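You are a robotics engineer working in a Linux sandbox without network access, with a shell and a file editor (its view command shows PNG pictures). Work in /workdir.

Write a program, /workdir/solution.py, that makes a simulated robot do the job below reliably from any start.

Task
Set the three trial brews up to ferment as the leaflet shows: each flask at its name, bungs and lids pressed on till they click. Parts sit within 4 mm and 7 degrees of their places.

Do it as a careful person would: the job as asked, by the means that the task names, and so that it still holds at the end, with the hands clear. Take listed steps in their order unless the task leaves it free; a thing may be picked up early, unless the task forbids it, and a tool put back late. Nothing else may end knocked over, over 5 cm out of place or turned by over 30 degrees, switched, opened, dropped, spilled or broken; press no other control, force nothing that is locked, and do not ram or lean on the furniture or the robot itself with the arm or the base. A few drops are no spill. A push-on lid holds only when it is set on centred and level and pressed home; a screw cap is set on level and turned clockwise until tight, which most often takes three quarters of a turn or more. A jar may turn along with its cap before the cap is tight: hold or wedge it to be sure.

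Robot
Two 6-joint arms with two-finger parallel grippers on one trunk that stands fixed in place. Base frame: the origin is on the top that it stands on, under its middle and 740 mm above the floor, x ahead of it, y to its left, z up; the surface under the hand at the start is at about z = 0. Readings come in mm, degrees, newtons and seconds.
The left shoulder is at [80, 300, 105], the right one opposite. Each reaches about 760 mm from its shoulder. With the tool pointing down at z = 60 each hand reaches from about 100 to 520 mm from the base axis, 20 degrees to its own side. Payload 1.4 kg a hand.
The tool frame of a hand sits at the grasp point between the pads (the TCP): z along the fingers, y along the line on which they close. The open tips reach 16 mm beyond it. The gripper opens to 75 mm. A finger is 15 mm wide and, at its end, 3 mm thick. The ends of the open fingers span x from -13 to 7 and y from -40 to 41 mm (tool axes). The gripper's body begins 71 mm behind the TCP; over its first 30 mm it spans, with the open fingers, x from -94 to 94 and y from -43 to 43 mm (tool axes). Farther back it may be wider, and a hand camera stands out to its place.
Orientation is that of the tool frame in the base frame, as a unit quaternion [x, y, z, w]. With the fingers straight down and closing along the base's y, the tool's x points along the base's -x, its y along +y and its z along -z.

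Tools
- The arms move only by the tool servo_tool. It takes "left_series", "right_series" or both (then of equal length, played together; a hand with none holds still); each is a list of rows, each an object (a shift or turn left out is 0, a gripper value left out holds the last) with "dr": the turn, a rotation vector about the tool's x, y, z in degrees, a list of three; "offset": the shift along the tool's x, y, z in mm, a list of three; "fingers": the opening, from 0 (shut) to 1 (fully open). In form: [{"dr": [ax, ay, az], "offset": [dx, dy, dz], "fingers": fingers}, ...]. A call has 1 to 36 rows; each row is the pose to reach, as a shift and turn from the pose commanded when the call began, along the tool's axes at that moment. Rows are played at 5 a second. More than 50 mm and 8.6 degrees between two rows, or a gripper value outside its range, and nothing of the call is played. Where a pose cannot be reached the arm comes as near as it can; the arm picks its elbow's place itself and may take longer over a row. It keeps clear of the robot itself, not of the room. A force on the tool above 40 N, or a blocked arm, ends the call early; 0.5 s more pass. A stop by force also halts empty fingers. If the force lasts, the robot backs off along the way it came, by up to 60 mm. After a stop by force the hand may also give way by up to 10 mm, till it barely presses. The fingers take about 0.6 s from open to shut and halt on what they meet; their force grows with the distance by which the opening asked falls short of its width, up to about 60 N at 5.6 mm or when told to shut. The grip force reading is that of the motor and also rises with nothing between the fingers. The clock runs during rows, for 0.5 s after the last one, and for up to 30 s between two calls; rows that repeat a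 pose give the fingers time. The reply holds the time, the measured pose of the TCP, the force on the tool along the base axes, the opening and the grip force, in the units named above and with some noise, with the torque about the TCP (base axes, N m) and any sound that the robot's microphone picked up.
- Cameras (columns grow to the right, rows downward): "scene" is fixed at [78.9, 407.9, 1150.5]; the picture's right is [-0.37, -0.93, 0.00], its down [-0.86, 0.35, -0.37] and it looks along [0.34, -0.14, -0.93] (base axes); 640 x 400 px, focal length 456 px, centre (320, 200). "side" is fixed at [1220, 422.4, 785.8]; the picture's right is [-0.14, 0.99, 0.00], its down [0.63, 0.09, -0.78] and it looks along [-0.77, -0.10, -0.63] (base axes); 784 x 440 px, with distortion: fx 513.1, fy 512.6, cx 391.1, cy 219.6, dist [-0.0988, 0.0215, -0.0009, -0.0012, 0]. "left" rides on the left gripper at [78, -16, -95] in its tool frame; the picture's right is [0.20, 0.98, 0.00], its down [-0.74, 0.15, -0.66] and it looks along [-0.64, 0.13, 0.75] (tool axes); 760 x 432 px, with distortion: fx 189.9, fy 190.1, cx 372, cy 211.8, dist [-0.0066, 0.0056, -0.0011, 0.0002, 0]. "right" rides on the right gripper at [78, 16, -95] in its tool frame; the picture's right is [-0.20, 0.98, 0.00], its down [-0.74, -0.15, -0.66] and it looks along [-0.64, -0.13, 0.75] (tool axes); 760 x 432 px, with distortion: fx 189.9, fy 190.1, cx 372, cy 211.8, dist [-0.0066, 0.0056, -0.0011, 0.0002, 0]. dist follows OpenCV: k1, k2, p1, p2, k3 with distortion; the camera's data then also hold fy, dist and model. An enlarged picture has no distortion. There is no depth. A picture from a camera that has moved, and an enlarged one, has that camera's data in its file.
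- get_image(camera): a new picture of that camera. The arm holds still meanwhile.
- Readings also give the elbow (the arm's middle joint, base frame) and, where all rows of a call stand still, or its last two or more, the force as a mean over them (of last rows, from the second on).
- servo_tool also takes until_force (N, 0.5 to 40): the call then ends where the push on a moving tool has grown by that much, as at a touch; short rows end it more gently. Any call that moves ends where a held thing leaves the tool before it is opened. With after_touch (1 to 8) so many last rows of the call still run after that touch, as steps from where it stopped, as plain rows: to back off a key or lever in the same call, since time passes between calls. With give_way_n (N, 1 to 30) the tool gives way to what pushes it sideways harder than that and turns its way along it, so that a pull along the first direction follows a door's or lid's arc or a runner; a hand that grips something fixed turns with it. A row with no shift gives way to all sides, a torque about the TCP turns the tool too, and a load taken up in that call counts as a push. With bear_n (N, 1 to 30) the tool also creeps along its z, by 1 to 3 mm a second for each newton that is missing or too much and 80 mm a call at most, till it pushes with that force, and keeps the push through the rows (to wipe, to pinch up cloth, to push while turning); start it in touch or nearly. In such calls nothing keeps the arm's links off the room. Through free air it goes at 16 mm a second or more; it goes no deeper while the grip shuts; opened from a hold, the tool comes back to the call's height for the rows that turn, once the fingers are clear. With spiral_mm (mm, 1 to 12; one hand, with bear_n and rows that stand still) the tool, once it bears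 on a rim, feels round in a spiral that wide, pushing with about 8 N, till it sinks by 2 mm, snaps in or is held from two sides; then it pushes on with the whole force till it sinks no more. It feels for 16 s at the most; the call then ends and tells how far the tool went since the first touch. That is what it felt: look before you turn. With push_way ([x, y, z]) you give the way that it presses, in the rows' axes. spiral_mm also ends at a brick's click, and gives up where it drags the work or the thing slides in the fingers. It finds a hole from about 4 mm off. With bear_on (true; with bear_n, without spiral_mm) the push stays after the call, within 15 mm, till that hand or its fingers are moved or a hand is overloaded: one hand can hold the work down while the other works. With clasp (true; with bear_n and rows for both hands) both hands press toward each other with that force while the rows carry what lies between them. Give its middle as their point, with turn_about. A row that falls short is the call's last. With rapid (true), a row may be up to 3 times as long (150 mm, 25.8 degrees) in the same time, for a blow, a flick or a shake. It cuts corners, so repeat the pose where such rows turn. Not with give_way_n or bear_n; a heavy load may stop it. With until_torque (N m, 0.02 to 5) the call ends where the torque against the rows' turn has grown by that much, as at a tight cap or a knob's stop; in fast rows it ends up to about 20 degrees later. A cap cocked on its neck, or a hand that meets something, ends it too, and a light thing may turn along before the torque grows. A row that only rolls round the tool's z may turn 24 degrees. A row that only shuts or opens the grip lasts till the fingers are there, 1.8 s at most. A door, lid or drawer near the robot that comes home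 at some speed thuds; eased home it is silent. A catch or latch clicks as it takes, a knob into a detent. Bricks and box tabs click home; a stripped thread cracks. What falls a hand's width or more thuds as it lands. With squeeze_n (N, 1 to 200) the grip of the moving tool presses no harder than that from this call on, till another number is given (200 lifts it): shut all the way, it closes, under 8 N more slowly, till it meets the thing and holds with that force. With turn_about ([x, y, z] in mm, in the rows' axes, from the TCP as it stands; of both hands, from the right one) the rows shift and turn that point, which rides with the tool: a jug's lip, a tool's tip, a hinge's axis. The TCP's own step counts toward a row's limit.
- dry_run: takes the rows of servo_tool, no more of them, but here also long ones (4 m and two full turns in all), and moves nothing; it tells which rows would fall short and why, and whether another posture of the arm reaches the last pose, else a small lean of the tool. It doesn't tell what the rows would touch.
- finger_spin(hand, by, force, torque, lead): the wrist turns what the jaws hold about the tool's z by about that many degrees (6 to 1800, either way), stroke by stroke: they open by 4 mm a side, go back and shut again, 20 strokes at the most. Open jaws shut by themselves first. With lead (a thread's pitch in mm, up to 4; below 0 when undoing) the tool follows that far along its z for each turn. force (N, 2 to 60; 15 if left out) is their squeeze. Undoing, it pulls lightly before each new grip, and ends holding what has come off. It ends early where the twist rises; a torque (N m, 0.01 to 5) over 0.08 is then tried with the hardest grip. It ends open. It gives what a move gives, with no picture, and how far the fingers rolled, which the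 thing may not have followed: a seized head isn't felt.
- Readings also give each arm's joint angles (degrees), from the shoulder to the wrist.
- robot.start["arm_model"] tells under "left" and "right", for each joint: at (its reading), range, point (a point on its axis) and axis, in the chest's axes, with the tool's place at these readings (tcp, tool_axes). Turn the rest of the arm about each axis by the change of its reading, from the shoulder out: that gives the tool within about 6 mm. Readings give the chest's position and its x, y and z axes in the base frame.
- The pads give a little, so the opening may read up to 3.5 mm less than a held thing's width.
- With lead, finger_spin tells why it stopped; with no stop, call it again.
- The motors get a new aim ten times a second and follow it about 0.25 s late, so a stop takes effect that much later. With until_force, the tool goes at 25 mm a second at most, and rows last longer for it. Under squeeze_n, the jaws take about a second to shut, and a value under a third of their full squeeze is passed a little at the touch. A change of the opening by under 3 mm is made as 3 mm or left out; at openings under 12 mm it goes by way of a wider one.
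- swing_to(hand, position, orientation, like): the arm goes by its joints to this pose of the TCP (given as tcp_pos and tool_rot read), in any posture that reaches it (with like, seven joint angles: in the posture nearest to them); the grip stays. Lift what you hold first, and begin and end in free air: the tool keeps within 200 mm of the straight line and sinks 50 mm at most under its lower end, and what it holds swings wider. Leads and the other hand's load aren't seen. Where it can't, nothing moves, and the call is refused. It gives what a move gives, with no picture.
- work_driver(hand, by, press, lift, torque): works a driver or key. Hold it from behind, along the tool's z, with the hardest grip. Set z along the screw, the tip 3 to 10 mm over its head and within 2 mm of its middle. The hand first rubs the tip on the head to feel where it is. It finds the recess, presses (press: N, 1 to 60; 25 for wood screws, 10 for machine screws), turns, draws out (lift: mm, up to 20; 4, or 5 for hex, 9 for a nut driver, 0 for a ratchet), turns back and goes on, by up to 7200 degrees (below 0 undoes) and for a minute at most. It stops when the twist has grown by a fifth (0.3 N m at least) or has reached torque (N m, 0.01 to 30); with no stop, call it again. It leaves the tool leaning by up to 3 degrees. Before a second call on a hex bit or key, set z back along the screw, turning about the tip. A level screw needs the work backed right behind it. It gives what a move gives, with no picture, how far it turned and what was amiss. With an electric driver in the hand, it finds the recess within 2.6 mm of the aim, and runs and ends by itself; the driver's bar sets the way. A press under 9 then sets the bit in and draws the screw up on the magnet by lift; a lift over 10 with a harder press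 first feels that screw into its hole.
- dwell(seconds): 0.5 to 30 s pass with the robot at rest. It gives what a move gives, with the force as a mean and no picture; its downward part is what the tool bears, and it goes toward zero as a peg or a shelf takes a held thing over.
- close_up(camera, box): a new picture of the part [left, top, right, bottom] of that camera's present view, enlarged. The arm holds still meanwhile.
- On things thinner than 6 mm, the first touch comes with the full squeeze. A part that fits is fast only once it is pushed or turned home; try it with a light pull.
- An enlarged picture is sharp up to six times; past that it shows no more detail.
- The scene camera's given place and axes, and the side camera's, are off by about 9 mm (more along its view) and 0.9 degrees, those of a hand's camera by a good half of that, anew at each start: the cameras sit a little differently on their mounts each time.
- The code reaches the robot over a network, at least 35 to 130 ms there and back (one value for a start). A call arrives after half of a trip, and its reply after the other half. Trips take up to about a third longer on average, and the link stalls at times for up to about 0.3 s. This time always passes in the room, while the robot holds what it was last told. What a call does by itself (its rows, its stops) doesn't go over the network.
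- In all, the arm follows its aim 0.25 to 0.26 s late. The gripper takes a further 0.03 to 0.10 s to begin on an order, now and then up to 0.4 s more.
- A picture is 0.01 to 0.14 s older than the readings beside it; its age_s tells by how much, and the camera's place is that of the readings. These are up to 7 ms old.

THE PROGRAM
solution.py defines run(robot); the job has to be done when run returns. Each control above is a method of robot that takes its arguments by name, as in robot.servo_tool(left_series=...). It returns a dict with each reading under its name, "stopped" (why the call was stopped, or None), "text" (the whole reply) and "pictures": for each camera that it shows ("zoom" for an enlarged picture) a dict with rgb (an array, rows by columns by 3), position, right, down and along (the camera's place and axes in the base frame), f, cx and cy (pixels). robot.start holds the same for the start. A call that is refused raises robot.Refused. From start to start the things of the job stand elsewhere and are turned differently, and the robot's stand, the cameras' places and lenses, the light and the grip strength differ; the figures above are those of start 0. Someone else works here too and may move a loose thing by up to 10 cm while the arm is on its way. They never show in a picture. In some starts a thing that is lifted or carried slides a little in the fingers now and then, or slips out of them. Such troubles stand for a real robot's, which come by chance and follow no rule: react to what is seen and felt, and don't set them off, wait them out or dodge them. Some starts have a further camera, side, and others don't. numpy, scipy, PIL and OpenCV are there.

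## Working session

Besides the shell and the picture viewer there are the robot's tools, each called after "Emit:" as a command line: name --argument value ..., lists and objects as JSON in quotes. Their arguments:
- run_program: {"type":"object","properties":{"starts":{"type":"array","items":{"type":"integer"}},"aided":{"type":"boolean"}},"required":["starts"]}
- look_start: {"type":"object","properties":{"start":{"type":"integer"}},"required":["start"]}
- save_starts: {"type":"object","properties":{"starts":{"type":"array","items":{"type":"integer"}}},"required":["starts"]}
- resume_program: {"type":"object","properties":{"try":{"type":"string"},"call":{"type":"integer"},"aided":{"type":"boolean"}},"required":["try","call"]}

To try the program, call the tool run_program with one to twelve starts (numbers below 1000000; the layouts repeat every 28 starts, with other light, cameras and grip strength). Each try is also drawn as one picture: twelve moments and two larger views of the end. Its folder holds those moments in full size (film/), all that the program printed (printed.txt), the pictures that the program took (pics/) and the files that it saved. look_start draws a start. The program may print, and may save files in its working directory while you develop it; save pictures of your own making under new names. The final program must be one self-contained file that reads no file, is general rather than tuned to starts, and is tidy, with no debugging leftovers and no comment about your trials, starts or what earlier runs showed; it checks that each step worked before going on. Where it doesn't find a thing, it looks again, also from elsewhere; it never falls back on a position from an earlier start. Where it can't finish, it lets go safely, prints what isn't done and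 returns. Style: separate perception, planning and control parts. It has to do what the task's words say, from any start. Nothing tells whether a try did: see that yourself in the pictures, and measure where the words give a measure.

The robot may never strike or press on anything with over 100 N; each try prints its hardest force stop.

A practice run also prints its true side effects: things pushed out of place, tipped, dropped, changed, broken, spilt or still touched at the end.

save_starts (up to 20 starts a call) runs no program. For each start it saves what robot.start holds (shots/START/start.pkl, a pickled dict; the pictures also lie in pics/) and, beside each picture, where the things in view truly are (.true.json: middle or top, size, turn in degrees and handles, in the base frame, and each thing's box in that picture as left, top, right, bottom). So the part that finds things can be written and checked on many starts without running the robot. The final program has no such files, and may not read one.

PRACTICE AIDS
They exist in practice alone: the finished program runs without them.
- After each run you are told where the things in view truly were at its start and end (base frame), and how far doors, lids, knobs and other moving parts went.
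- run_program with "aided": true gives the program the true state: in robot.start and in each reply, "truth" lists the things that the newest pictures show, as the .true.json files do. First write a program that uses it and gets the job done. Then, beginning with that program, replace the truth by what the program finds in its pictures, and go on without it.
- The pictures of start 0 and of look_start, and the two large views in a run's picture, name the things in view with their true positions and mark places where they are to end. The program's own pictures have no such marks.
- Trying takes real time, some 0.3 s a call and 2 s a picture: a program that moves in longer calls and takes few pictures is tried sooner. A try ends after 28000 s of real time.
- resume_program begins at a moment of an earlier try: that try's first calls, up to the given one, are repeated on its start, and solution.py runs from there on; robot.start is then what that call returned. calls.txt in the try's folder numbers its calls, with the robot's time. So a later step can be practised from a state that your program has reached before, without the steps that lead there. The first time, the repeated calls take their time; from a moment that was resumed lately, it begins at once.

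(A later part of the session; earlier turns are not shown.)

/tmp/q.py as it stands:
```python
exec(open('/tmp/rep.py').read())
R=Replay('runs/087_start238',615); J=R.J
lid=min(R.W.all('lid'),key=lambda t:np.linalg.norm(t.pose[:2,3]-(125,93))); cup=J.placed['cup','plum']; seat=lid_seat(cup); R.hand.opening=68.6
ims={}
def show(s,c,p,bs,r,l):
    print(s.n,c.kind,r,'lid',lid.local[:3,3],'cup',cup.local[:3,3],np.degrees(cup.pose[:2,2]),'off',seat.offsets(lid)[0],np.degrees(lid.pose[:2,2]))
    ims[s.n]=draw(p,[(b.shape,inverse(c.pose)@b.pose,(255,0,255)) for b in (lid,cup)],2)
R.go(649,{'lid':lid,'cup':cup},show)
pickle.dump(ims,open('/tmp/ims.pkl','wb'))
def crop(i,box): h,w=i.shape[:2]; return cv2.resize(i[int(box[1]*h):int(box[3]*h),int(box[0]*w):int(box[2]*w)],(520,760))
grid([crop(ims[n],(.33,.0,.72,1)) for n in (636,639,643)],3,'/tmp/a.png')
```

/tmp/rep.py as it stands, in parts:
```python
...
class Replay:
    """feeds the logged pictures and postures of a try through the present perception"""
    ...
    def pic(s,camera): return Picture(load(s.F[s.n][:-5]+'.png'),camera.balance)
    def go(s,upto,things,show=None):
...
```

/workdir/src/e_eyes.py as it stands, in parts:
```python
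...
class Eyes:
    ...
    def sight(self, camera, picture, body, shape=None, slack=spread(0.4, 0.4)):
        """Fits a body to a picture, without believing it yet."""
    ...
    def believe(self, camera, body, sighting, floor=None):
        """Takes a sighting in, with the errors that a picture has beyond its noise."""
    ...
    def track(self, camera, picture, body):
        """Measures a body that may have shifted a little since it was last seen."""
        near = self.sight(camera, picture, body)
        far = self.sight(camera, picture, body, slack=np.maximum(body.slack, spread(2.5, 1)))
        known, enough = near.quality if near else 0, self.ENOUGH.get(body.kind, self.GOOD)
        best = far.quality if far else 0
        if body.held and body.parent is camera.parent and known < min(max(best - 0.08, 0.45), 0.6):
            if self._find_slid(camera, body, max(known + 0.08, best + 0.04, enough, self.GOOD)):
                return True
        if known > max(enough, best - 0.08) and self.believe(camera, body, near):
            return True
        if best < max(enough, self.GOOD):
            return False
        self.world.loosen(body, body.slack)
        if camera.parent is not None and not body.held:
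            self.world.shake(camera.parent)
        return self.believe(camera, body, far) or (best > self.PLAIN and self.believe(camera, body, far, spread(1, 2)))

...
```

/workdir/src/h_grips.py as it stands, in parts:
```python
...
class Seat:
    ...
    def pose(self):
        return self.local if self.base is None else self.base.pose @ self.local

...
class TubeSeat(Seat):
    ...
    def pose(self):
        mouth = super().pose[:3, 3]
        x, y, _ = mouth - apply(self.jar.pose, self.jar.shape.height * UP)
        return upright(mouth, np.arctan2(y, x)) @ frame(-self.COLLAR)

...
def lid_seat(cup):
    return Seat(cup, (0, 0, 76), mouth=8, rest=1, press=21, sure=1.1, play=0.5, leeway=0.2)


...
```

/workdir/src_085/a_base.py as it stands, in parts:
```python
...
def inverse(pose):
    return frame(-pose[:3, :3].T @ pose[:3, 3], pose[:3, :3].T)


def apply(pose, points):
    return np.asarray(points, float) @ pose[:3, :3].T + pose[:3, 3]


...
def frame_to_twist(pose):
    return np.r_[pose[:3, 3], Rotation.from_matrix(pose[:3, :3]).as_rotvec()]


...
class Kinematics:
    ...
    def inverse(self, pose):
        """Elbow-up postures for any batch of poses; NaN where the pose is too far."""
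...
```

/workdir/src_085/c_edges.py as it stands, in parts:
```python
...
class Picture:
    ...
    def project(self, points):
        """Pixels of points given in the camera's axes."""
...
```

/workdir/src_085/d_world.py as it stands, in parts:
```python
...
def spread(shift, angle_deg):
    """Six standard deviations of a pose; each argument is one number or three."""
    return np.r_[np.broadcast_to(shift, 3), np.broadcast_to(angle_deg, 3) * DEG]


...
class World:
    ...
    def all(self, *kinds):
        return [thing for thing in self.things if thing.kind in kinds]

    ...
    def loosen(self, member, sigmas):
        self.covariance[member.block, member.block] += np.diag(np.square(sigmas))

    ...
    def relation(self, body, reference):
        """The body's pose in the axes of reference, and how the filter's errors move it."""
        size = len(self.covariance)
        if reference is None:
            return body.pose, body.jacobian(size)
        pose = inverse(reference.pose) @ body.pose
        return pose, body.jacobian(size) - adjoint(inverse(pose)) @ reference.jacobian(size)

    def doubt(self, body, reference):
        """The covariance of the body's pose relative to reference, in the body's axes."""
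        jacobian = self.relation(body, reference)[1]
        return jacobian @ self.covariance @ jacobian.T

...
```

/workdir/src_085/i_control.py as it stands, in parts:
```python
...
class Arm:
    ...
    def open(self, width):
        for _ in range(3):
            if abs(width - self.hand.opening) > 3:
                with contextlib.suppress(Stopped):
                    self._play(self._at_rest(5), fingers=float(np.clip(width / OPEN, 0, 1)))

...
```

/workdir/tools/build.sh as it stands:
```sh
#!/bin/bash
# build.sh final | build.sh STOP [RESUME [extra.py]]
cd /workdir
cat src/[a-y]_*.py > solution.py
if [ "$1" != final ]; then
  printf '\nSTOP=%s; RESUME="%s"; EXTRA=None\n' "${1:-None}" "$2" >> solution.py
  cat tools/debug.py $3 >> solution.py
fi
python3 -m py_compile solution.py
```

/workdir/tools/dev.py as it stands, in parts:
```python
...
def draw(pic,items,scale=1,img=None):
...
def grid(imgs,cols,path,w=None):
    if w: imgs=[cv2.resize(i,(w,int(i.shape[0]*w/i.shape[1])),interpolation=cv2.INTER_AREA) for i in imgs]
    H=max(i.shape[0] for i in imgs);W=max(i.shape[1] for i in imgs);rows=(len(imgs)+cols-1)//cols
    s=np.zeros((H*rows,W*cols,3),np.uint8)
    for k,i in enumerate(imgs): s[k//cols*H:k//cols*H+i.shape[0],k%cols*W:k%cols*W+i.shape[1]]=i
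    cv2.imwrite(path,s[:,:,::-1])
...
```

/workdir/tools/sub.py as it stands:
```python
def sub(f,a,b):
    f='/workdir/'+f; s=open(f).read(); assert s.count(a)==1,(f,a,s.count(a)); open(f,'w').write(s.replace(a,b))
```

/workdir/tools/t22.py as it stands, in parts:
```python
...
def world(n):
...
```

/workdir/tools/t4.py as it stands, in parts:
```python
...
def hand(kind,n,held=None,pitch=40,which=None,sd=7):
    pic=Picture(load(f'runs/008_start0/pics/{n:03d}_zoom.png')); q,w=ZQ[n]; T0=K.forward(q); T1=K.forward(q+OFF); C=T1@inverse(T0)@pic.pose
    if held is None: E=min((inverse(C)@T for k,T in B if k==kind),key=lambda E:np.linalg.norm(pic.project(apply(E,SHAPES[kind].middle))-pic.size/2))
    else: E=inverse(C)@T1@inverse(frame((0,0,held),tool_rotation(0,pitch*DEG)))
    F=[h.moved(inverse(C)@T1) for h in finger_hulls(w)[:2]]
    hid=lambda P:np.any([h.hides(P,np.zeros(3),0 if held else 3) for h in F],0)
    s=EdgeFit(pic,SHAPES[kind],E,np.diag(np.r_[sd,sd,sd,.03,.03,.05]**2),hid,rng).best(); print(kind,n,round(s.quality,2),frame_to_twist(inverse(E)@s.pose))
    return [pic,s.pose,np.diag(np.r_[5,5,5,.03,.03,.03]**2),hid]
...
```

```bash
cd /workdir && cat tools/dev.py | head -60; sed -n 1,229p src/d_world.py
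```

```text
import sys,json,pickle,glob,time
exec(''.join(open(f).read() for f in sorted(glob.glob('/workdir/src/[a-y]_*.py'))))
np.set_printoptions(precision=2,suppress=True,linewidth=180)
def load(path):
    d=json.load(open(path[:-4]+'.json')); d['rgb']=cv2.imread(path)[:,:,::-1].copy(); return d
def draw(pic,items,scale=1,img=None):
    if img is None: img=cv2.resize(np.clip(pic.rgb,0,255).astype(np.uint8),None,fx=scale,fy=scale,interpolation=cv2.INTER_CUBIC)
    for shape,pose,col in items:
        if getattr(shape,'pieces',1):
            o=shape.outline(inverse(pose)[:3,3]); P=apply(pose,o.points[o.seen])
        else: P=apply(pose,shape.corners)
        P=P[pic.contains(P)]
        for u in (pic.project(P)+.5)*scale-.5: cv2.circle(img,(int(u[0]*16),int(u[1]*16)),16 if getattr(shape,'pieces',1) else 64,col,-1,cv2.LINE_AA,4)
    return img
def grid(imgs,cols,path,w=None):
    if w: imgs=[cv2.resize(i,(w,int(i.shape[0]*w/i.shape[1])),interpolation=cv2.INTER_AREA) for i in imgs]
    H=max(i.shape[0] for i in imgs);W=max(i.shape[1] for i in imgs);rows=(len(imgs)+cols-1)//cols
    s=np.zeros((H*rows,W*cols,3),np.uint8)
    for k,i in enumerate(imgs): s[k//cols*H:k//cols*H+i.shape[0],k%cols*W:k%cols*W+i.shape[1]]=i
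    cv2.imwrite(path,s[:,:,::-1])
KIND={'flask stand':'stand','cider flask':'cider','plum wine flask':'plum','ginger beer flask':'ginger','catch jar':'water','airlock cup':'cup','airlock float':'float','bored bung':'bung','airlock lid':'lid','airlock holder':'holder','blow-off tube':'tube','leaflet':'leaflet'}
def true_bodies(s):
    sys.path.insert(0,'/workdir/tools'); from truth import things
    out=[]
    for t in things(s):
        k=KIND[t['name']]; y=t['yaw']*DEG; p=np.array([*t['centre'][:2],t['foot_top_z'][0]])
        if k=='tube': y+=np.pi; p=p-46.3*np.array([np.cos(y),np.sin(y),0])
        out.append((k,upright(p,y)))
    return out
class _U(pickle.Unpickler):
    def persistent_load(s, p): return None if p in ('robot','none') else SHAPES[p[6:]] if p[:6] == 'shape:' else globals()[p[6:]]
def checkpoint(path): return _U(open(path,'rb')).load()
def picture_at(run, job, side='left', which=-1):
    cam=job.eyes.cameras[side]; want=(cam.parent.kinematics.forward(cam.parent.read)@cam.local)[:3,3]
    fs=[f for f in sorted(glob.glob(run+'/pics/*zoom.json')) if np.linalg.norm(json.load(open(f))['position']-want)<.4]
    return Picture(load(fs[which][:-5]+'.png'),cam.balance), fs
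def pic_of(run,n,job,side='left'):
    """the first close-up of the hand camera after move n"""
    k=Kinematics(side); cam=job.eyes.cameras[side]; m=[m for m in pickle.load(open(f'{run}/moves.pkl','rb')) if m['n']<=n and m['side']==side][-1]
    J={f:json.load(open(f))['position'] for f in sorted(glob.glob(f'{run}/pics/*zoom.json'))}; want=(k.forward(m['read'])@cam.local)[:3,3]
    f=min(J,key=lambda f:np.linalg.norm(J[f]-want)); return Picture(load(f[:-5]+'.png'),cam.balance),m,f
def pic_files(run):
    """call number -> json file of its picture (whole tries only)"""
    calls=[int(l.split()[0]) for l in open(run+'/calls.txt') if l.split()[-1] in ('get_image','close_up')]
    fs=sorted((f for f in glob.glob(run+'/pics/*.json') if 'true' not in f and int(f.split('/')[-1].split('_')[0])>0),key=lambda f:int(f.split('/')[-1].split('_')[0]))
    return dict(zip(calls,fs))
def pic_at(run,n,balance=np.ones(3)): return Picture(load(pic_files(run)[n][:-5]+'.png'),balance)
# ======================================================================================
# PERCEPTION: what is known about arms, cameras and things, and how well
# ======================================================================================

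def spread(shift, angle_deg):
    """Six standard deviations of a pose; each argument is one number or three."""
    return np.r_[np.broadcast_to(shift, 3), np.broadcast_to(angle_deg, 3) * DEG]


class Body:
    """A thing or a camera, with its pose in the axes of its parent (None is the base)."""

    def __init__(self, kind, local, parent=None):
        self.kind, self.local, self.parent = kind, local, parent
        self.shape = SHAPES.get(kind)
        self.block = None

    @property
    def pose(self):
        return self.local if self.parent is None else self.parent.pose @ self.local

    @property
    def held(self):
        return isinstance(self.parent, Hand)

    @property
    def root(self):
        """The thing at the bottom of the stack that it is in."""
        return self.parent.root if isinstance(self.parent, Body) else self

    @property
    def slack(self):
        """How far it may shift between two looks: it slides in a grip, on the bench, or wobbles in a seat."""
        if self.held:
            return spread(3, 5)
        return spread((3, 3, 0.1), (0.1, 0.1, 1)) if self.parent is None else spread((1.5, 1.5, 0.5), 1.5)

    @property
    def looks(self):
        """The shapes that it may have now: light from wood tints a lid, and a rubber bung gives in a grip."""
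        if self.kind == "lid":
            return [self.shape, TINTED_LID]
        share = (self.parent.opening + 1.2) / self.shape.size if self.kind == "bung" and self.held else 1
        return [self.shape] + [Squashed(self.shape, self.local[1, :3], max(share, 0.8))] * bool(share < 0.97)

    def hulls(self):
        pose = self.pose
        return [hull.moved(pose) for hull in self.shape.hulls]

    def jacobian(self, size):
        """How the errors in the filter move this body, in its own axes."""
        out = np.zeros((6, size))
        if self.parent is not None:
            out += adjoint(inverse(self.local)) @ self.parent.jacobian(size)
        out[:, self.block] += np.eye(6)
        return out

    def correct(self, step):
        self.local = self.local @ twist_to_frame(step)


class Hand:
    """Where a tool truly is. The arm's foot is a little off, and each joint departs from its reading
    by an offset, by flex and play that follow the motor's torque, and by a wobble."""

    DOUBT = np.array([[0.1, 1, 1, 3, 1.5, 1.5], [0.02, 0.02, 0.02, 0.3, 0.5, 0.5], [0.15, 0.12, 0.12, 0.25, 0.15, 0.15],
                      [0.06, 0.04, 0.04, 0.08, 0.1, 0.1]]) * DEG
    USUAL = np.array([[0] * 6, [-0.02, -0.02, -0.02, -0.3, -0.5, -0.5], [-0.14, -0.14, -0.14, -0.1, -0.05, -0.05],
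                      [0] * 6]) * DEG
    shape = None

    def __init__(self, side):
        self.side, self.kinematics = side, Kinematics(side)
        self.foot = Body("foot", frame(self.kinematics.base))
        self.errors = self.USUAL.copy()
        self.read, self.command = np.zeros(6), np.zeros(6)
        self.opening, self.home = OPEN, self.kinematics.base          # home: where the tool was at the start
        self.block = None

    def causes(self, read, lag):
        stiffness = self.kinematics.STIFFNESS
        torque = stiffness * lag - self.kinematics.gravity_torque(read)
        return np.array([np.ones(6), torque, np.tanh(torque / (0.1 * DEG * stiffness)), np.ones(6)])

    def departure(self, read, lag):
        """The true joint angles less the read ones, with the motors aiming lag ahead."""
        return (self.causes(read, lag) * self.errors).sum(0)

    @property
    def misplacement(self):
        return self.foot.pose @ frame(-self.kinematics.base)

    @property
    def posture(self):
        return self.read + self.departure(self.read, self.command - self.read)

    @property
    def pose(self):
        return self.misplacement @ self.kinematics.forward(self.posture)

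    def posture_for(self, poses):
        return self.kinematics.inverse(inverse(self.misplacement) @ poses)

    def room(self, postures):
        """How far the joints are from their limits, truly and as read."""
        return np.minimum(self.kinematics.room(postures), self.kinematics.room(postures - self.errors[0]))

    def balls(self, postures):
        balls = link_balls(self.kinematics, postures)
        balls[..., :3] = apply(self.misplacement, balls[..., :3])
        return balls

    def jacobian(self, size):
        posture = self.posture
        tool = self.kinematics.forward(posture)
        own_axes = np.kron(np.eye(2), tool[:3, :3].T) @ self.kinematics.jacobian(posture)
        out = adjoint(inverse(tool) @ frame(self.kinematics.base)) @ self.foot.jacobian(size)
        out[:, self.block] = np.hstack([own_axes * cause for cause in self.causes(self.read, self.command - self.read)])
        return out

    def correct(self, step):
        self.errors += step.reshape(self.errors.shape)


class World:
    """A Kalman filter over all bodies and hands."""

    def __init__(self):
        self.covariance = np.zeros((0, 0))
        self.members, self.things = [], []
        self.fence = None
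        self.berth = 0.0          # a further margin that the robot wants round itself
        self.daring = 0.0         # from 0 to 1: how far the usual margins are given up
        self.hands = {side: self.add(Hand(side), Hand.DOUBT.ravel()) for side in ("left", "right")}
        for hand in self.hands.values():
            self.add(hand.foot, spread((12, 12, 6), (1, 1, 1.5)))

    def add(self, member, sigmas):
        size = len(self.covariance)
        member.block = slice(size, size + len(sigmas))
        self.covariance = np.pad(self.covariance, (0, len(sigmas)))
        self.members.append(member)
        self.loosen(member, sigmas)
        return member

    def all(self, *kinds):
        return [thing for thing in self.things if thing.kind in kinds]

    def one(self, kind):
        return self.all(kind)[0]

    def carried(self, hand):
        return next((thing for thing in self.things if thing.parent is hand), None)

    def loosen(self, member, sigmas):
        self.covariance[member.block, member.block] += np.diag(np.square(sigmas))

    def shake(self, hand):
        """The joints may have settled otherwise in their play."""
        self.loosen(hand, np.r_[np.zeros(18), np.full(6, 0.15 * DEG)])

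    def reset(self, body, local, parent, sigmas):
        """Forgets where a body was."""
        body.local, body.parent = local, parent
        self.covariance[body.block, :] = self.covariance[:, body.block] = 0
        self.loosen(body, sigmas)

    def relation(self, body, reference):
        """The body's pose in the axes of reference, and how the filter's errors move it."""
        size = len(self.covariance)
        if reference is None:
            return body.pose, body.jacobian(size)
        pose = inverse(reference.pose) @ body.pose
        return pose, body.jacobian(size) - adjoint(inverse(pose)) @ reference.jacobian(size)

    def doubt(self, body, reference):
        """The covariance of the body's pose relative to reference, in the body's axes."""
        jacobian = self.relation(body, reference)[1]
        return jacobian @ self.covariance @ jacobian.T

    def attach(self, body, parent):
        """From now on the body moves with parent."""
        change = np.eye(len(self.covariance))
        body.local, change[body.block] = self.relation(body, parent)
        body.parent = parent
        self.covariance = change @ self.covariance @ change.T

    def set_posture(self, hand, read):
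        """Takes a new reading; the wobble is forgotten as far as the joints have moved."""
        travel = np.abs(read - hand.read)
        keep = np.exp(-(travel + 0.3 * travel.max()) / (5 * DEG))
        rows = np.arange(hand.block.stop - 6, hand.block.stop)
        hand.read = read
        hand.errors[-1] *= keep
        self.covariance[rows, :] *= keep[:, None]
        self.covariance[:, rows] *= keep
        self.covariance[rows, rows] += (1 - keep ** 2) * Hand.DOUBT[-1] ** 2

    def observe(self, body, reference, pose, information, twist=np.zeros(6), limit=np.inf):
        """Takes in that the body lies at pose (moved by twist) in the axes of reference.

        Refuses, and gives False, if that is more than limit standard deviations from what is known.
        """
        values, vectors = np.linalg.eigh((information + information.T) / 2)
        whiten = (vectors * np.sqrt(np.maximum(values, 0))).T
        total = np.zeros(len(self.covariance))
        for turn_number in range(3):
            believed, jacobian = self.relation(body, reference)
            miss = whiten @ (twist - frame_to_twist(inverse(pose) @ believed))
            effect = whiten @ jacobian
            weight = np.linalg.inv(effect @ self.covariance @ effect.T + np.eye(6))
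            if turn_number == 0 and miss @ weight @ miss > limit ** 2:
                return False
            gain = self.covariance @ effect.T @ weight
            step = gain @ (miss + effect @ total) - total
            total += step
            for member in self.members:
                member.correct(step[member.block])
        self.covariance -= gain @ effect @ self.covariance
        self.covariance = (self.covariance + self.covariance.T) / 2
        return True

    def settle(self, thing, seat):
        """Takes in that a thing sits on a seat."""
        place = seat.pose if seat.base is None else inverse(seat.base.pose) @ seat.pose
        sigmas = spread((seat.play, seat.play, 0.3), (0.4, 0.4, 60))
        self.observe(thing, seat.base, upright(place[:3, 3], yaw_of(thing.local)), np.diag(sigmas ** -2))
```

```bash
cd /workdir && awk '/\[615\]/,/\[665\]/' runs/087_start238/log.txt | cut -c1-150 | grep -v "round\| miss \| bear "; time python3 /tmp/q.py
```

```text
622 left [True] lid [126.11  91.87  -0.45] cup [0.16 0.22 6.14] [-0.05 -0.2 ] off [-327.32 -225.86 -228.82] [-0.   -0.14]
625 left [True] lid [126.12  91.81  -0.47] cup [0.15 0.22 6.14] [-0.04 -0.2 ] off [-327.3  -225.89 -228.85] [-0.02 -0.12]
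627 left [True] lid [ 5.76  0.66 19.16] cup [0.15 0.22 6.14] [-0.04 -0.2 ] off [-326.65 -225.74 -228.8 ] [-0.33  0.11]
629 left [True] lid [ 5.67  0.66 19.25] cup [0.15 0.22 6.14] [-0.04 -0.2 ] off [-325.43 -224.56 -199.06] [-0.15 -0.04]
633 left [True] lid [ 5.59  0.67 19.27] cup [0.13 0.36 6.13] [-0.04 -0.2 ] off [-43.34 -53.08  38.62] [ 1.86 -0.99]
636 side [True, True] lid [ 7.52 -1.06 16.58] cup [0.32 0.4  6.13] [ 0.01 -0.16] off [-2.92 -1.83 31.1 ] [ 3.09 -0.41]
637 left [True, True] lid [ 6.91  0.25 17.03] cup [0.35 0.04 6.06] [ 0.05 -0.23] off [-2.28 -0.88 31.5 ] [ 1.21 -0.32]
639 left [True, True] lid [ 6.71  0.37 17.42] cup [0.35 0.03 6.06] [ 0.07 -0.23] off [ 1.34  0.27 21.51] [-0.29  0.  ]
641 left [True, True] lid [ 6.54  0.43 17.71] cup [0.39 0.07 6.02] [ 0.17 -0.17] off [ 0.55  0.28 11.25] [ 0.11 -0.11]
643 left [True, True] lid [ 6.42  0.47 17.95] cup [-2.54  1.47  5.47] [1.87 0.19] off [-4.12 -0.2   5.58] [-0.47 -0.13]
645 left [True, True] lid [ 6.35  0.49 18.1 ] cup [-2.94  1.61  5.26] [2.28 0.31] off [-3.9   0.1   5.96] [ 2.45 -0.14]
647 left [True, True] lid [ 6.29  0.51 18.23] cup [-2.78  1.7   5.23] [2.83 0.5 ] off [-2.78 -0.14  5.79] [3.18 0.57]
649 left [True, True] lid [ 6.24  0.53 18.33] cup [-2.91  1.77  5.15] [3.09 0.63] off [-2.74  0.42  6.03] [3.86 0.62]
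real	0m4.894s
user	0m8.888s
sys	0m0.134s
```

```bash
cd /workdir && cp -r src src_087 && python3 - <<'E'
exec(open('tools/sub.py').read())
sub('src/e_eyes.py','''        if known > max(enough, best - 0.08) and self.believe(camera, body, near):
            return True
''','''        lead = 0.25 if body.held and camera.parent is None else 0.08          # the hand's camera knows better
        if known > max(enough, best - lead) and self.believe(camera, body, near):
            return True
''')
E
python3 /tmp/q.py; grep -n "side.*lid\|scene.*lid" runs/087_start238/log.txt | cut -c1-170 | head -20
```

```text
622 left [True] lid [126.11  91.87  -0.45] cup [0.16 0.22 6.14] [-0.05 -0.2 ] off [-327.32 -225.86 -228.82] [-0.   -0.14]
625 left [True] lid [126.12  91.81  -0.47] cup [0.15 0.22 6.14] [-0.04 -0.2 ] off [-327.3  -225.89 -228.85] [-0.02 -0.12]
627 left [True] lid [ 5.76  0.66 19.16] cup [0.15 0.22 6.14] [-0.04 -0.2 ] off [-326.65 -225.74 -228.8 ] [-0.33  0.11]
629 left [True] lid [ 5.67  0.66 19.25] cup [0.15 0.22 6.14] [-0.04 -0.2 ] off [-325.43 -224.56 -199.06] [-0.15 -0.04]
633 left [True] lid [ 5.59  0.67 19.27] cup [0.13 0.36 6.13] [-0.04 -0.2 ] off [-43.34 -53.08  38.62] [ 1.86 -0.99]
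636 side [True, True] lid [ 7.52 -1.06 16.58] cup [0.32 0.4  6.13] [ 0.01 -0.16] off [-2.92 -1.83 31.1 ] [ 3.09 -0.41]
637 left [True, True] lid [ 6.91  0.25 17.03] cup [0.35 0.04 6.06] [ 0.05 -0.23] off [-2.28 -0.88 31.5 ] [ 1.21 -0.32]
639 left [True, True] lid [ 6.71  0.37 17.42] cup [0.35 0.03 6.06] [ 0.07 -0.23] off [ 1.34  0.27 21.51] [-0.29  0.  ]
641 left [True, True] lid [ 6.54  0.43 17.71] cup [0.39 0.07 6.02] [ 0.17 -0.17] off [ 0.55  0.28 11.25] [ 0.11 -0.11]
643 left [True, True] lid [ 6.42  0.47 17.95] cup [-2.54  1.47  5.47] [1.87 0.19] off [-4.12 -0.2   5.58] [-0.47 -0.13]
645 left [True, True] lid [ 6.35  0.49 18.1 ] cup [-2.94  1.61  5.26] [2.28 0.31] off [-3.9   0.1   5.96] [ 2.45 -0.14]
647 left [True, True] lid [ 6.29  0.51 18.23] cup [-2.78  1.7   5.23] [2.83 0.5 ] off [-2.78 -0.14  5.79] [3.18 0.57]
649 left [True, True] lid [ 6.24  0.53 18.33] cup [-2.91  1.77  5.15] [3.09 0.63] off [-2.74  0.42  6.03] [3.86 0.62]
677:  [636] side cup 95/95, lid 74/84 off [-3.  -2.5 30.6] tilt [ 3.1 -0.2] w 40.3
782:  [729] side cup 20/95, lid 71/83 off [ 4.1  2.6 30.5] tilt [5.8 0.6] w 40.3
905:  [837] side cup 21/95, lid 73/83 off [ 6.   1.6 27.2] tilt [6.1 0.5] w 40.3
979: [902] side lid 74/81 off [-6.1 -1.6 34.1] tilt [ 3.  -0.2] w 40.0
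1019:  [936] side cup 95/94, lid 68/79 off [-3.8  0.1 28.8] tilt [ 3.6 -0.4] w 40.0
1049:  [958] side cup 17/88, lid 11/79 at [-1.5 -0.5 75.8] tilt 0.6
1072:  [978] side cup 94/94, lid 75/53 off [-0.1  0.2 28.7] tilt [ 0.7 -0.4] w 40.3
```

```bash
cd /workdir && cat > /tmp/q2.py <<'E'
exec(open('/tmp/rep.py').read())
R=Replay('runs/087_start238',615); J=R.J
lid=min(R.W.all('lid'),key=lambda t:np.linalg.norm(t.pose[:2,3]-(125,93))); cup=J.placed['cup','plum']; seat=lid_seat(cup); R.hand.opening=68.6
R.go(635,{'lid':lid,'cup':cup})
R.n=636; c=R.E.cameras['side']; p=R.pic(c)
print('doubt lid-cam',np.sqrt(np.diag(R.W.doubt(lid,c))),'\nin hand',np.sqrt(np.diag(R.W.doubt(lid,R.hand))), 'cup',np.sqrt(np.diag(R.W.doubt(lid,cup))))
print(R.E.track(c,p,cup))
print('doubt lid-cam',np.sqrt(np.diag(R.W.doubt(lid,c))))
exp=R.W.relation(lid,c)[0]
near=R.E.sight(c,p,lid); far=R.E.sight(c,p,lid,slack=spread(3,5))
for s in (near,far):
    d=frame_to_twist(inverse(exp)@s.pose); print(s.quality, lid.pose[:3,:3]@d[:3], np.degrees(lid.pose[:3,:3]@d[3:]), s.twist, np.sqrt(np.diag(np.linalg.pinv(s.information))))
ims=[draw(p,[(lid.shape,x,(255,0,255)),(cup.shape,inverse(c.pose)@cup.pose,(255,255,0))],2) for x in (exp,near.pose,far.pose)]
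def crop(i): 
    u=p.project(apply(exp,np.array([[0,0,0.]])))[0]*2; x,y=int(u[0]),int(u[1]); return cv2.resize(i[max(y-130,0):y+330,max(x-170,0):x+170],None,fx=1.5,fy=1.5)
grid([crop(i) for i in ims],3,'/tmp/a.png')
E
python3 /tmp/q2.py
```

```text
doubt lid-cam [0.35 0.5  0.52 0.   0.   0.53] 
in hand [0.28 0.31 0.27 0.   0.   0.53] cup [0.38 0.38 0.26 0.01 0.01 0.53]
True
doubt lid-cam [0.35 0.5  0.51 0.   0.   0.53]
0.7365563981598614 [-2.78 -0.96  1.32] [0.1 1.3 0.1] [-1.89  3.99 -3.35  0.02 -0.01 -0.01] [  2.44   4.32   4.2    0.01   0.02 265.16]
0.8251591545642436 [-3.39 -2.61  0.32] [0.19 3.27 0.02] [-1.68  3.04 -3.01  0.    0.01 -0.04] [  3.08   5.1    5.08   0.01   0.02 252.28]
```

View /tmp/a.png

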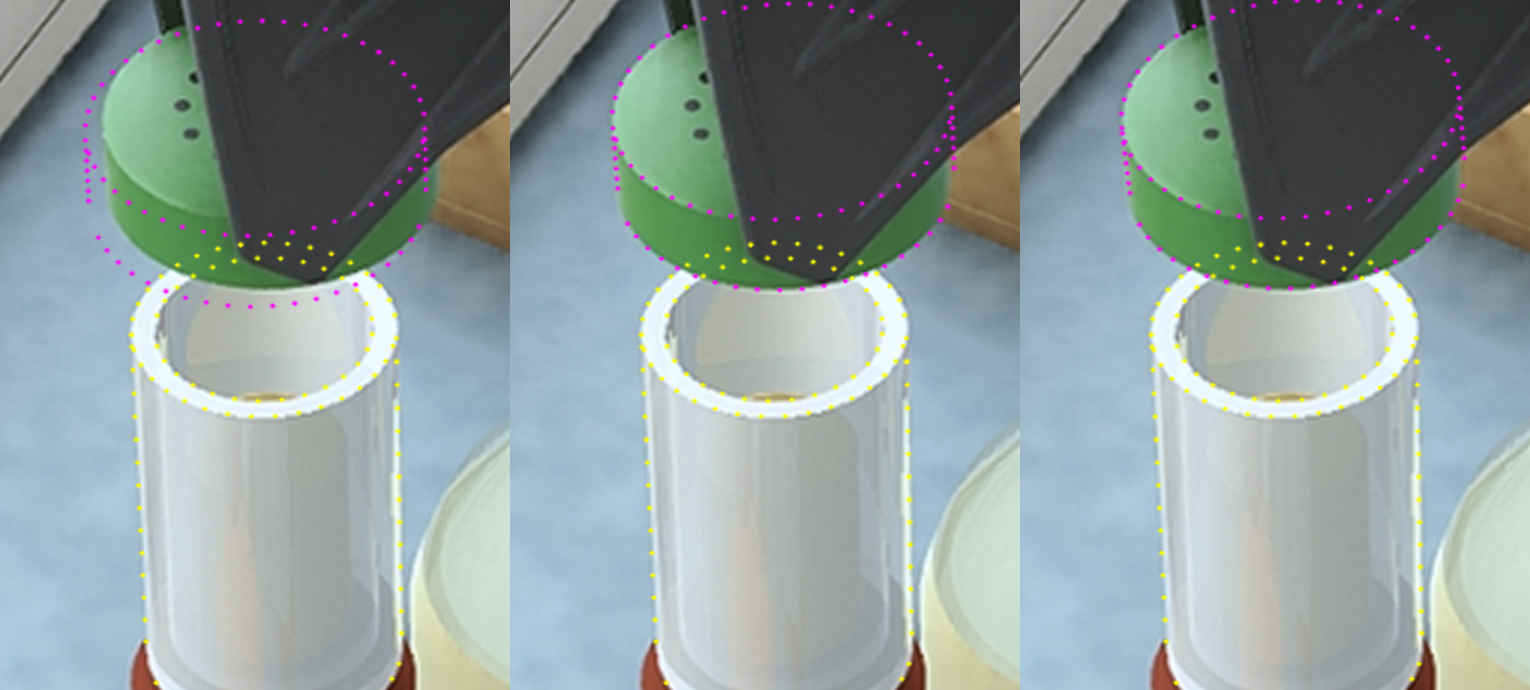

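```bash
cd /workdir && cp src_087/e_eyes.py src/e_eyes.py && python3 - <<'E'
exec(open('tools/sub.py').read())
sub('src/e_eyes.py','''        if best < max(enough, self.GOOD):
            return False
        self.world.loosen(body, body.slack)
''','''        if best < max(enough, self.GOOD):
            return False
        if body.kind == "lid" and body.held and camera.parent is None and best < known + 0.3:
            return True          # half hidden by the fingers, it is better measured from the hand
        self.world.loosen(body, body.slack)
''')
E
cat tools/debug.py | head -80; ls runs/087_start238 | head -40; tools/build.sh None /workdir/runs/087_start238/ck_615.pkl
```

```text
# ---- development only ----
import pickle, time, traceback, os
np.set_printoptions(precision=1, suppress=True, linewidth=200)
_LOG = open('log.txt', 'w'); _T0 = time.time(); _DEPTH = [0]; _NOTES = []
def log(*a): print(' ' * _DEPTH[0] + ' '.join(str(x) for x in a), file=_LOG, flush=True)
_WAS = {}
class Spy:
    def __init__(s, robot): s.r = robot; s.start = robot.start; s.Refused = robot.Refused; s.n = 0; s.t = 0; s.truth = robot.start.get('truth'); s.last = robot.start; s.wait = 0
    def __getattr__(s, name):
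        def call(**kw):
            s.n += 1; t = time.time(); r = getattr(s.r, name)(**kw); s.wait += time.time() - t
            if 'time_s' in r: s.t = r['time_s']; s.last = r
            if r.get('truth'):
                s.truth = r['truth']
                for t in s.truth:
                    if t['name'].endswith(('flask', 'jar', 'stand')) and (t['name'].endswith('stand') or 60 < t['centre'][2] < 90):
                        v = (*[round(c) for c in t['centre']], t['tilt'])
                        if _WAS.get(t['name']) != v: _WAS[t['name']] = v; log('T', s.n, t['name'][:6], *v)
            odd = [l for l in r.get('text', '').split('\n') if any(w in l.lower() for w in ('heard', 'short', 'stopped', 'left the'))]
            if odd: log('!!', s.n, odd)
            return r
        return call
def _name(x):
    if isinstance(x, Body): return x.kind
    if isinstance(x, Seat): return 'on ' + (x.base.kind if x.base else 'bench')
    if isinstance(x, (list, tuple)) and x and isinstance(x[0], Body): return '+'.join(b.kind for b in x)
    if isinstance(x, list) and x and isinstance(x[0], tuple): return ' '.join(a + ':' + b[:2] for a, b in x)
    if isinstance(x, (str, int, bool, Exception)): return str(x)
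    if isinstance(x, float): return f'{x:.2f}'
    if isinstance(x, Grip): return f'h{np.degrees(x.heading):.0f}/p{np.degrees(tool_angles(x.tool)[1]):.0f}'
    return ''
def trace(cls, name, after=None):
    f = getattr(cls, name)
    def g(self, *a, **k):
        if after is None: log(f'[{SPY.n} t{SPY.t:.0f}]', name, *([self.hand.side[0].upper()] if cls is Handler else []), *[_name(x) for x in a]); _DEPTH[0] += 1
        try: r = f(self, *a, **k)
        except Failure as e:
            if not hasattr(e, 'logged'): e.logged = 1; log('FAIL', name, e); _NOTES.append(f'{SPY.n} {name}: {str(e)[:70]}')
            raise
        finally:
            if after is None: _DEPTH[0] -= 1
        if after: after(self, r, *a, **k)
        return r
    setattr(cls, name, g)
def _miss(name):
    def f(self, r, goal, *a, **k):
        h = self.hand; log(f'[{SPY.n}]', name, 'miss', h.pose[:3, 3] - goal[:3, 3], 'z', round(h.pose[2, 3], 1))
    return f
trace(Arm, 'glide', _miss('glide')); trace(Arm, 'come_in', _miss('come_in'))
for _n in ('bear', 'press'): trace(Arm, _n, lambda s, r, push, *a, _n=_n, **k: log(f'[{SPY.n}]', _n, round(float(push), 1), s.hand.pose[:3, 3], 'F', SPY.last[s.side + '_force']))
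trace(Arm, 'shut', lambda s, r, *a: log(f'[{SPY.n}] shut', s.hand.opening, SPY.last[s.side + '_finger_force']))
_Q = []; _MOVES = []; QUIET = False
_play = Arm._play
def play(self, commands, *a, **k):
    before = self.hand.read.copy(); held = self.world.carried(self.hand); prev = self.hand.command.copy()
    try: r = _play(self, commands, *a, **k)
    except Stopped:
        K = self.kinematics; gap = lambda c, q: np.linalg.norm((K.forward(c) - K.forward(q))[:3, 3]).round()
        log('lead from', gap(prev, before), 'to', gap(commands[-1], self.hand.read), np.degrees(commands[-1] - self.hand.read), 'planned', np.degrees(K.lag_for(self.hand.read, self.push)), 'F', SPY.last[self.side + '_force']); raise
    _MOVES.append(dict(n=SPY.n, side=self.side, before=before, read=self.hand.read.copy(), cmds=np.vstack([prev, commands]), push=self.push.copy(), held=held and held.kind, bias=self.bias.copy(), by=traceback.extract_stack()[-2].name))
    return r
Arm._play = play
_sight = Eyes.sight
def sight(self, *a, **k):
    s = _sight(self, *a, **k); _Q.append('-' if s is None else f'{s.quality * 100:.0f}'); return s
Eyes.sight = sight
_LINE = []; _SEAT = [None]
def _tracked(self, ok, camera, picture, body): _LINE.append(f"{body.kind}{'' if ok else ' NO'} {'/'.join(_Q[-2:])}")
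trace(Eyes, 'track', _tracked)
_HEAD = [0]
def _hf(seat, b):
    if b.held: _HEAD[0] = tool_angles(b.parent.pose)[0]
    return turn(2, -_HEAD[0]) @ seat.pose[:3, :3]
def _looked(self, r, camera, bodies, slack=None):
    if _LINE:
        b, seat = bodies[-1], _SEAT[0]
        where = (('off', *(seat.offsets(b) @ _hf(seat, b).T), 'tilt', np.degrees(_hf(seat, b) @ (inverse(seat.pose) @ b.pose)[:3, 2])[:2]) if seat is not None and b not in seat.bases else ('at', b.local[:3, 3], 'tilt', round(np.degrees(tilt_of(b.pose)), 1)))
        log(f'[{SPY.n}]', camera.kind, ', '.join(_LINE), *where, *(['w', b.parent.opening] if b.held else []))
calls.txt
ck_1069.pkl
ck_158.pkl
ck_238.pkl
ck_278.pkl
ck_342.pkl
ck_398.pkl
ck_453.pkl
ck_497.pkl
ck_53.pkl
ck_540.pkl
ck_579.pkl
ck_615.pkl
ck_93.pkl
ck_958.pkl
ck_999.pkl
film
film.png
log.txt
moves.pkl
pics
printed.txt
solution.py
```

Emit:
resume_program --try "087_start238" --call 615

```text
start 238: the program ran to its end; ended at 923 s after 161 calls; force stops 0; side effects: none; picture: runs/088_start238/film.png
truly, at the start (base frame, mm): flask stand middle [431.0, 266.0, 12.0], turned -135.0 degrees; cider flask middle [484.0, 526.0, 78.0], turned -112.0 degrees; plum wine flask middle [620.0, 511.0, 78.0], turned -125.0 degrees; ginger beer flask middle [793.0, 542.0, 78.0], turned -123.0 degrees; catch jar middle [682.0, 307.0, 58.0], turned -109.0 degrees; airlock cup middle [327.0, 6.0, 52.0], turned -140.0 degrees; airlock float middle [211.0, 236.0, 15.0], turned -132.0 degrees; airlock cup middle [274.0, -40.0, 52.0], turned -140.0 degrees; airlock float middle [202.0, 133.0, 15.0], turned -116.0 degrees; blow-off tube middle [247.0, -124.0, 88.0], turned 130.0 degrees; bored bung middle [235.0, 90.0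, 14.0], turned -134.0 degrees; bored bung middle [172.0, 30.0, 14.0], turned -139.0 degrees; bored bung middle [135.0, -57.0, 14.0], turned -156.0 degrees; airlock lid middle [49.0, 113.0, 6.0], turned -121.0 degrees; airlock lid middle [125.0, 82.0, 6.0], turned -169.0 degrees; airlock holder middle [270.0, -43.0, 35.0], turned -140.0 degrees
truly, at the end (base frame, mm): flask stand middle [431.0, 266.0, 12.0], turned -135.0 degrees; cider flask middle [537.0, 363.0, 86.0], turned -144.0 degrees; plum wine flask middle [464.0, 287.0, 86.0], turned -148.0 degrees; ginger beer flask middle [387.0, 217.0, 86.0], turned 169.0 degrees; catch jar middle [323.0, 153.0, 66.0], turned -142.0 degrees; airlock cup middle [538.0, 363.0, 195.0], turned -86.0 degrees; airlock float middle [539.0, 363.0, 203.0], turned -41.0 degrees; airlock cup middle [464.0, 287.0, 195.0], turned -5.0 degrees; airlock float middle [466.0, 288.0, 203.0], turned -30.0 degrees; blow-off tube middle [358.0, 187.0, 141.0], turned -136.0 degrees; bored bung middle [464.0, 287.0, 161.0], turned -58.0 degrees; bored bung middle [387.0, 217.0, 161.0], turned -101.0 degrees; bored bung middle [537.0, 363.0, 161.0], turned -54.0 degrees; airlock lid middle [538.0, 363.0, 235.0], turned 59.0 degrees; airlock lid middle [464.0, 287.0, 235.0], turned -140.0 degrees; airlock holder middle [269.0, -40.0, 35.0], turned -140.0 degrees
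own ci 0.2,-0.5 pl -0.4,-0.3 gi -1.0,-1.3 wa 1.8,-1.2
placed 14 calls 776 sim 923 real 1368 wait 352 []
```

```bash
cd /workdir; cut -c1-150 runs/088_start238/log.txt | grep -v "round\| miss \| bear " | head -40; tools/build.sh None
```

```text
[615 t0] place lid:pl lid:ci
 chose ('lid', 'plum') 1.01 [125.2  93.2]
 [615 t0] park R 1.22
 [615 t0] take L lid h-34/p35 on cup
  [622] left lid 85/86 at [125.4  92.7  -0.6] tilt 0.1
  [625] left lid 73/75 at [125.5  92.6  -0.6] tilt 0.1
  [627] left lid 74/74 at [125.5  92.6  -0.6] tilt 0.1
  [628] shut 40.3 32.1
  [629] left lid 65/64 at [ 7.4  0.5 17.3] tilt 0.3 w 40.3
  [631] left lid 79/79 at [ 7.1  0.6 17.7] tilt 0.7 w 40.3
 [631 t744] put L on cup
  leaving 0.99 h-3/p35
  [635] left lid 69/68 off [-29.6 -67.   30.4] tilt [-0.1 -0.8] w 40.3
  [638] side cup 95/95, lid 70/81 off [-0.3  0.3 28.2] tilt [ 0.4 -0.2] w 40.3
  [639] left cup 81/81, lid 71/71 off [-0.2  0.2 28.3] tilt [ 0.4 -0.2] w 40.3
  [641] left cup 79/79, lid 73/73 off [-0.4  1.2 19.7] tilt [ 0.3 -0.5] w 40.3
  [643] left cup 80/80, lid 73/73 off [ 1.7 -0.4 17.3] tilt [ 0.1 -0.1] w 40.3
  [643 t757] _lower L on cup h-3/p35
   [645] left cup 69/79, lid 71/70 off [-4.  -0.9 13.9] tilt [-0.3 -0.1] w 40.3
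   [647] left cup 80/81, lid 71/71 off [-1.2 -0.2 10.3] tilt [0.  0.1] w 40.3
  [649] left cup 79/80, lid 72/72 off [-1.7  0.6 26.1] tilt [ 0.6 -0. ] w 40.3
  [651] left cup 78/80, lid 71/70 off [ 3.3  0.7 21.4] tilt [1.  0.4] w 40.3
  [651 t767] _lower L on cup h-3/p35
   [653] left cup 71/78, lid 72/72 off [ 2.2  0.3 11.3] tilt [ 0.6 -0.1] w 40.3
   [655] left cup 71/82, lid 72/72 off [-2.7 -0.3  5.2] tilt [-0.2 -0.1] w 40.3
   [657] press 6.3 [468.8 297.7 248.9] F [-3.3, 0.0, 1.6]
   [658] left cup 73/82, lid 74/74 off [-2.4 -0.4  5.4] tilt [2.1 0. ] w 40.3
   [659] press 8.4 [471.3 297.2 249.5] F [-4.1, 0.6, 5.7]
   [660] left cup 79/78, lid 74/74 off [0.8 0.4 3.1] tilt [3.9 0.6] w 40.3
  [660 t776] _fasten L on cup 
   [661] press 8.4 [471.3 298.  249.3] F [1.9, -0.7, 10.3]
   [662] left cup 82/83, lid 73/73 off [-0.7 -0.2  4.8] tilt [3.4 0.1] w 40.3
   [663] press 14.7 [470.5 297.1 249.2] F [-4.5, -1.0, 10.6]
   [664] left cup 83/84, lid 73/73 off [-1.3 -0.2  5.1] tilt [3.7 0.2] w 40.3
   !! 665 ['heard: snap']
   [665] press 19.9 [471.8 297.9 249.2] F [-3.3, -0.7, 12.8]
   [666] left cup 82/82, lid 75/75 off [-1.2 -0.2  4. ] tilt [4.9 0.2] w 40.3
  [666 t783] _let_go L on cup h-3/p35
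 [668 t787] confirm L lid on cup
  [670] left cup 60/63, lid 75/74 at [-6.  -0.6 77.2] tilt 0.2
```

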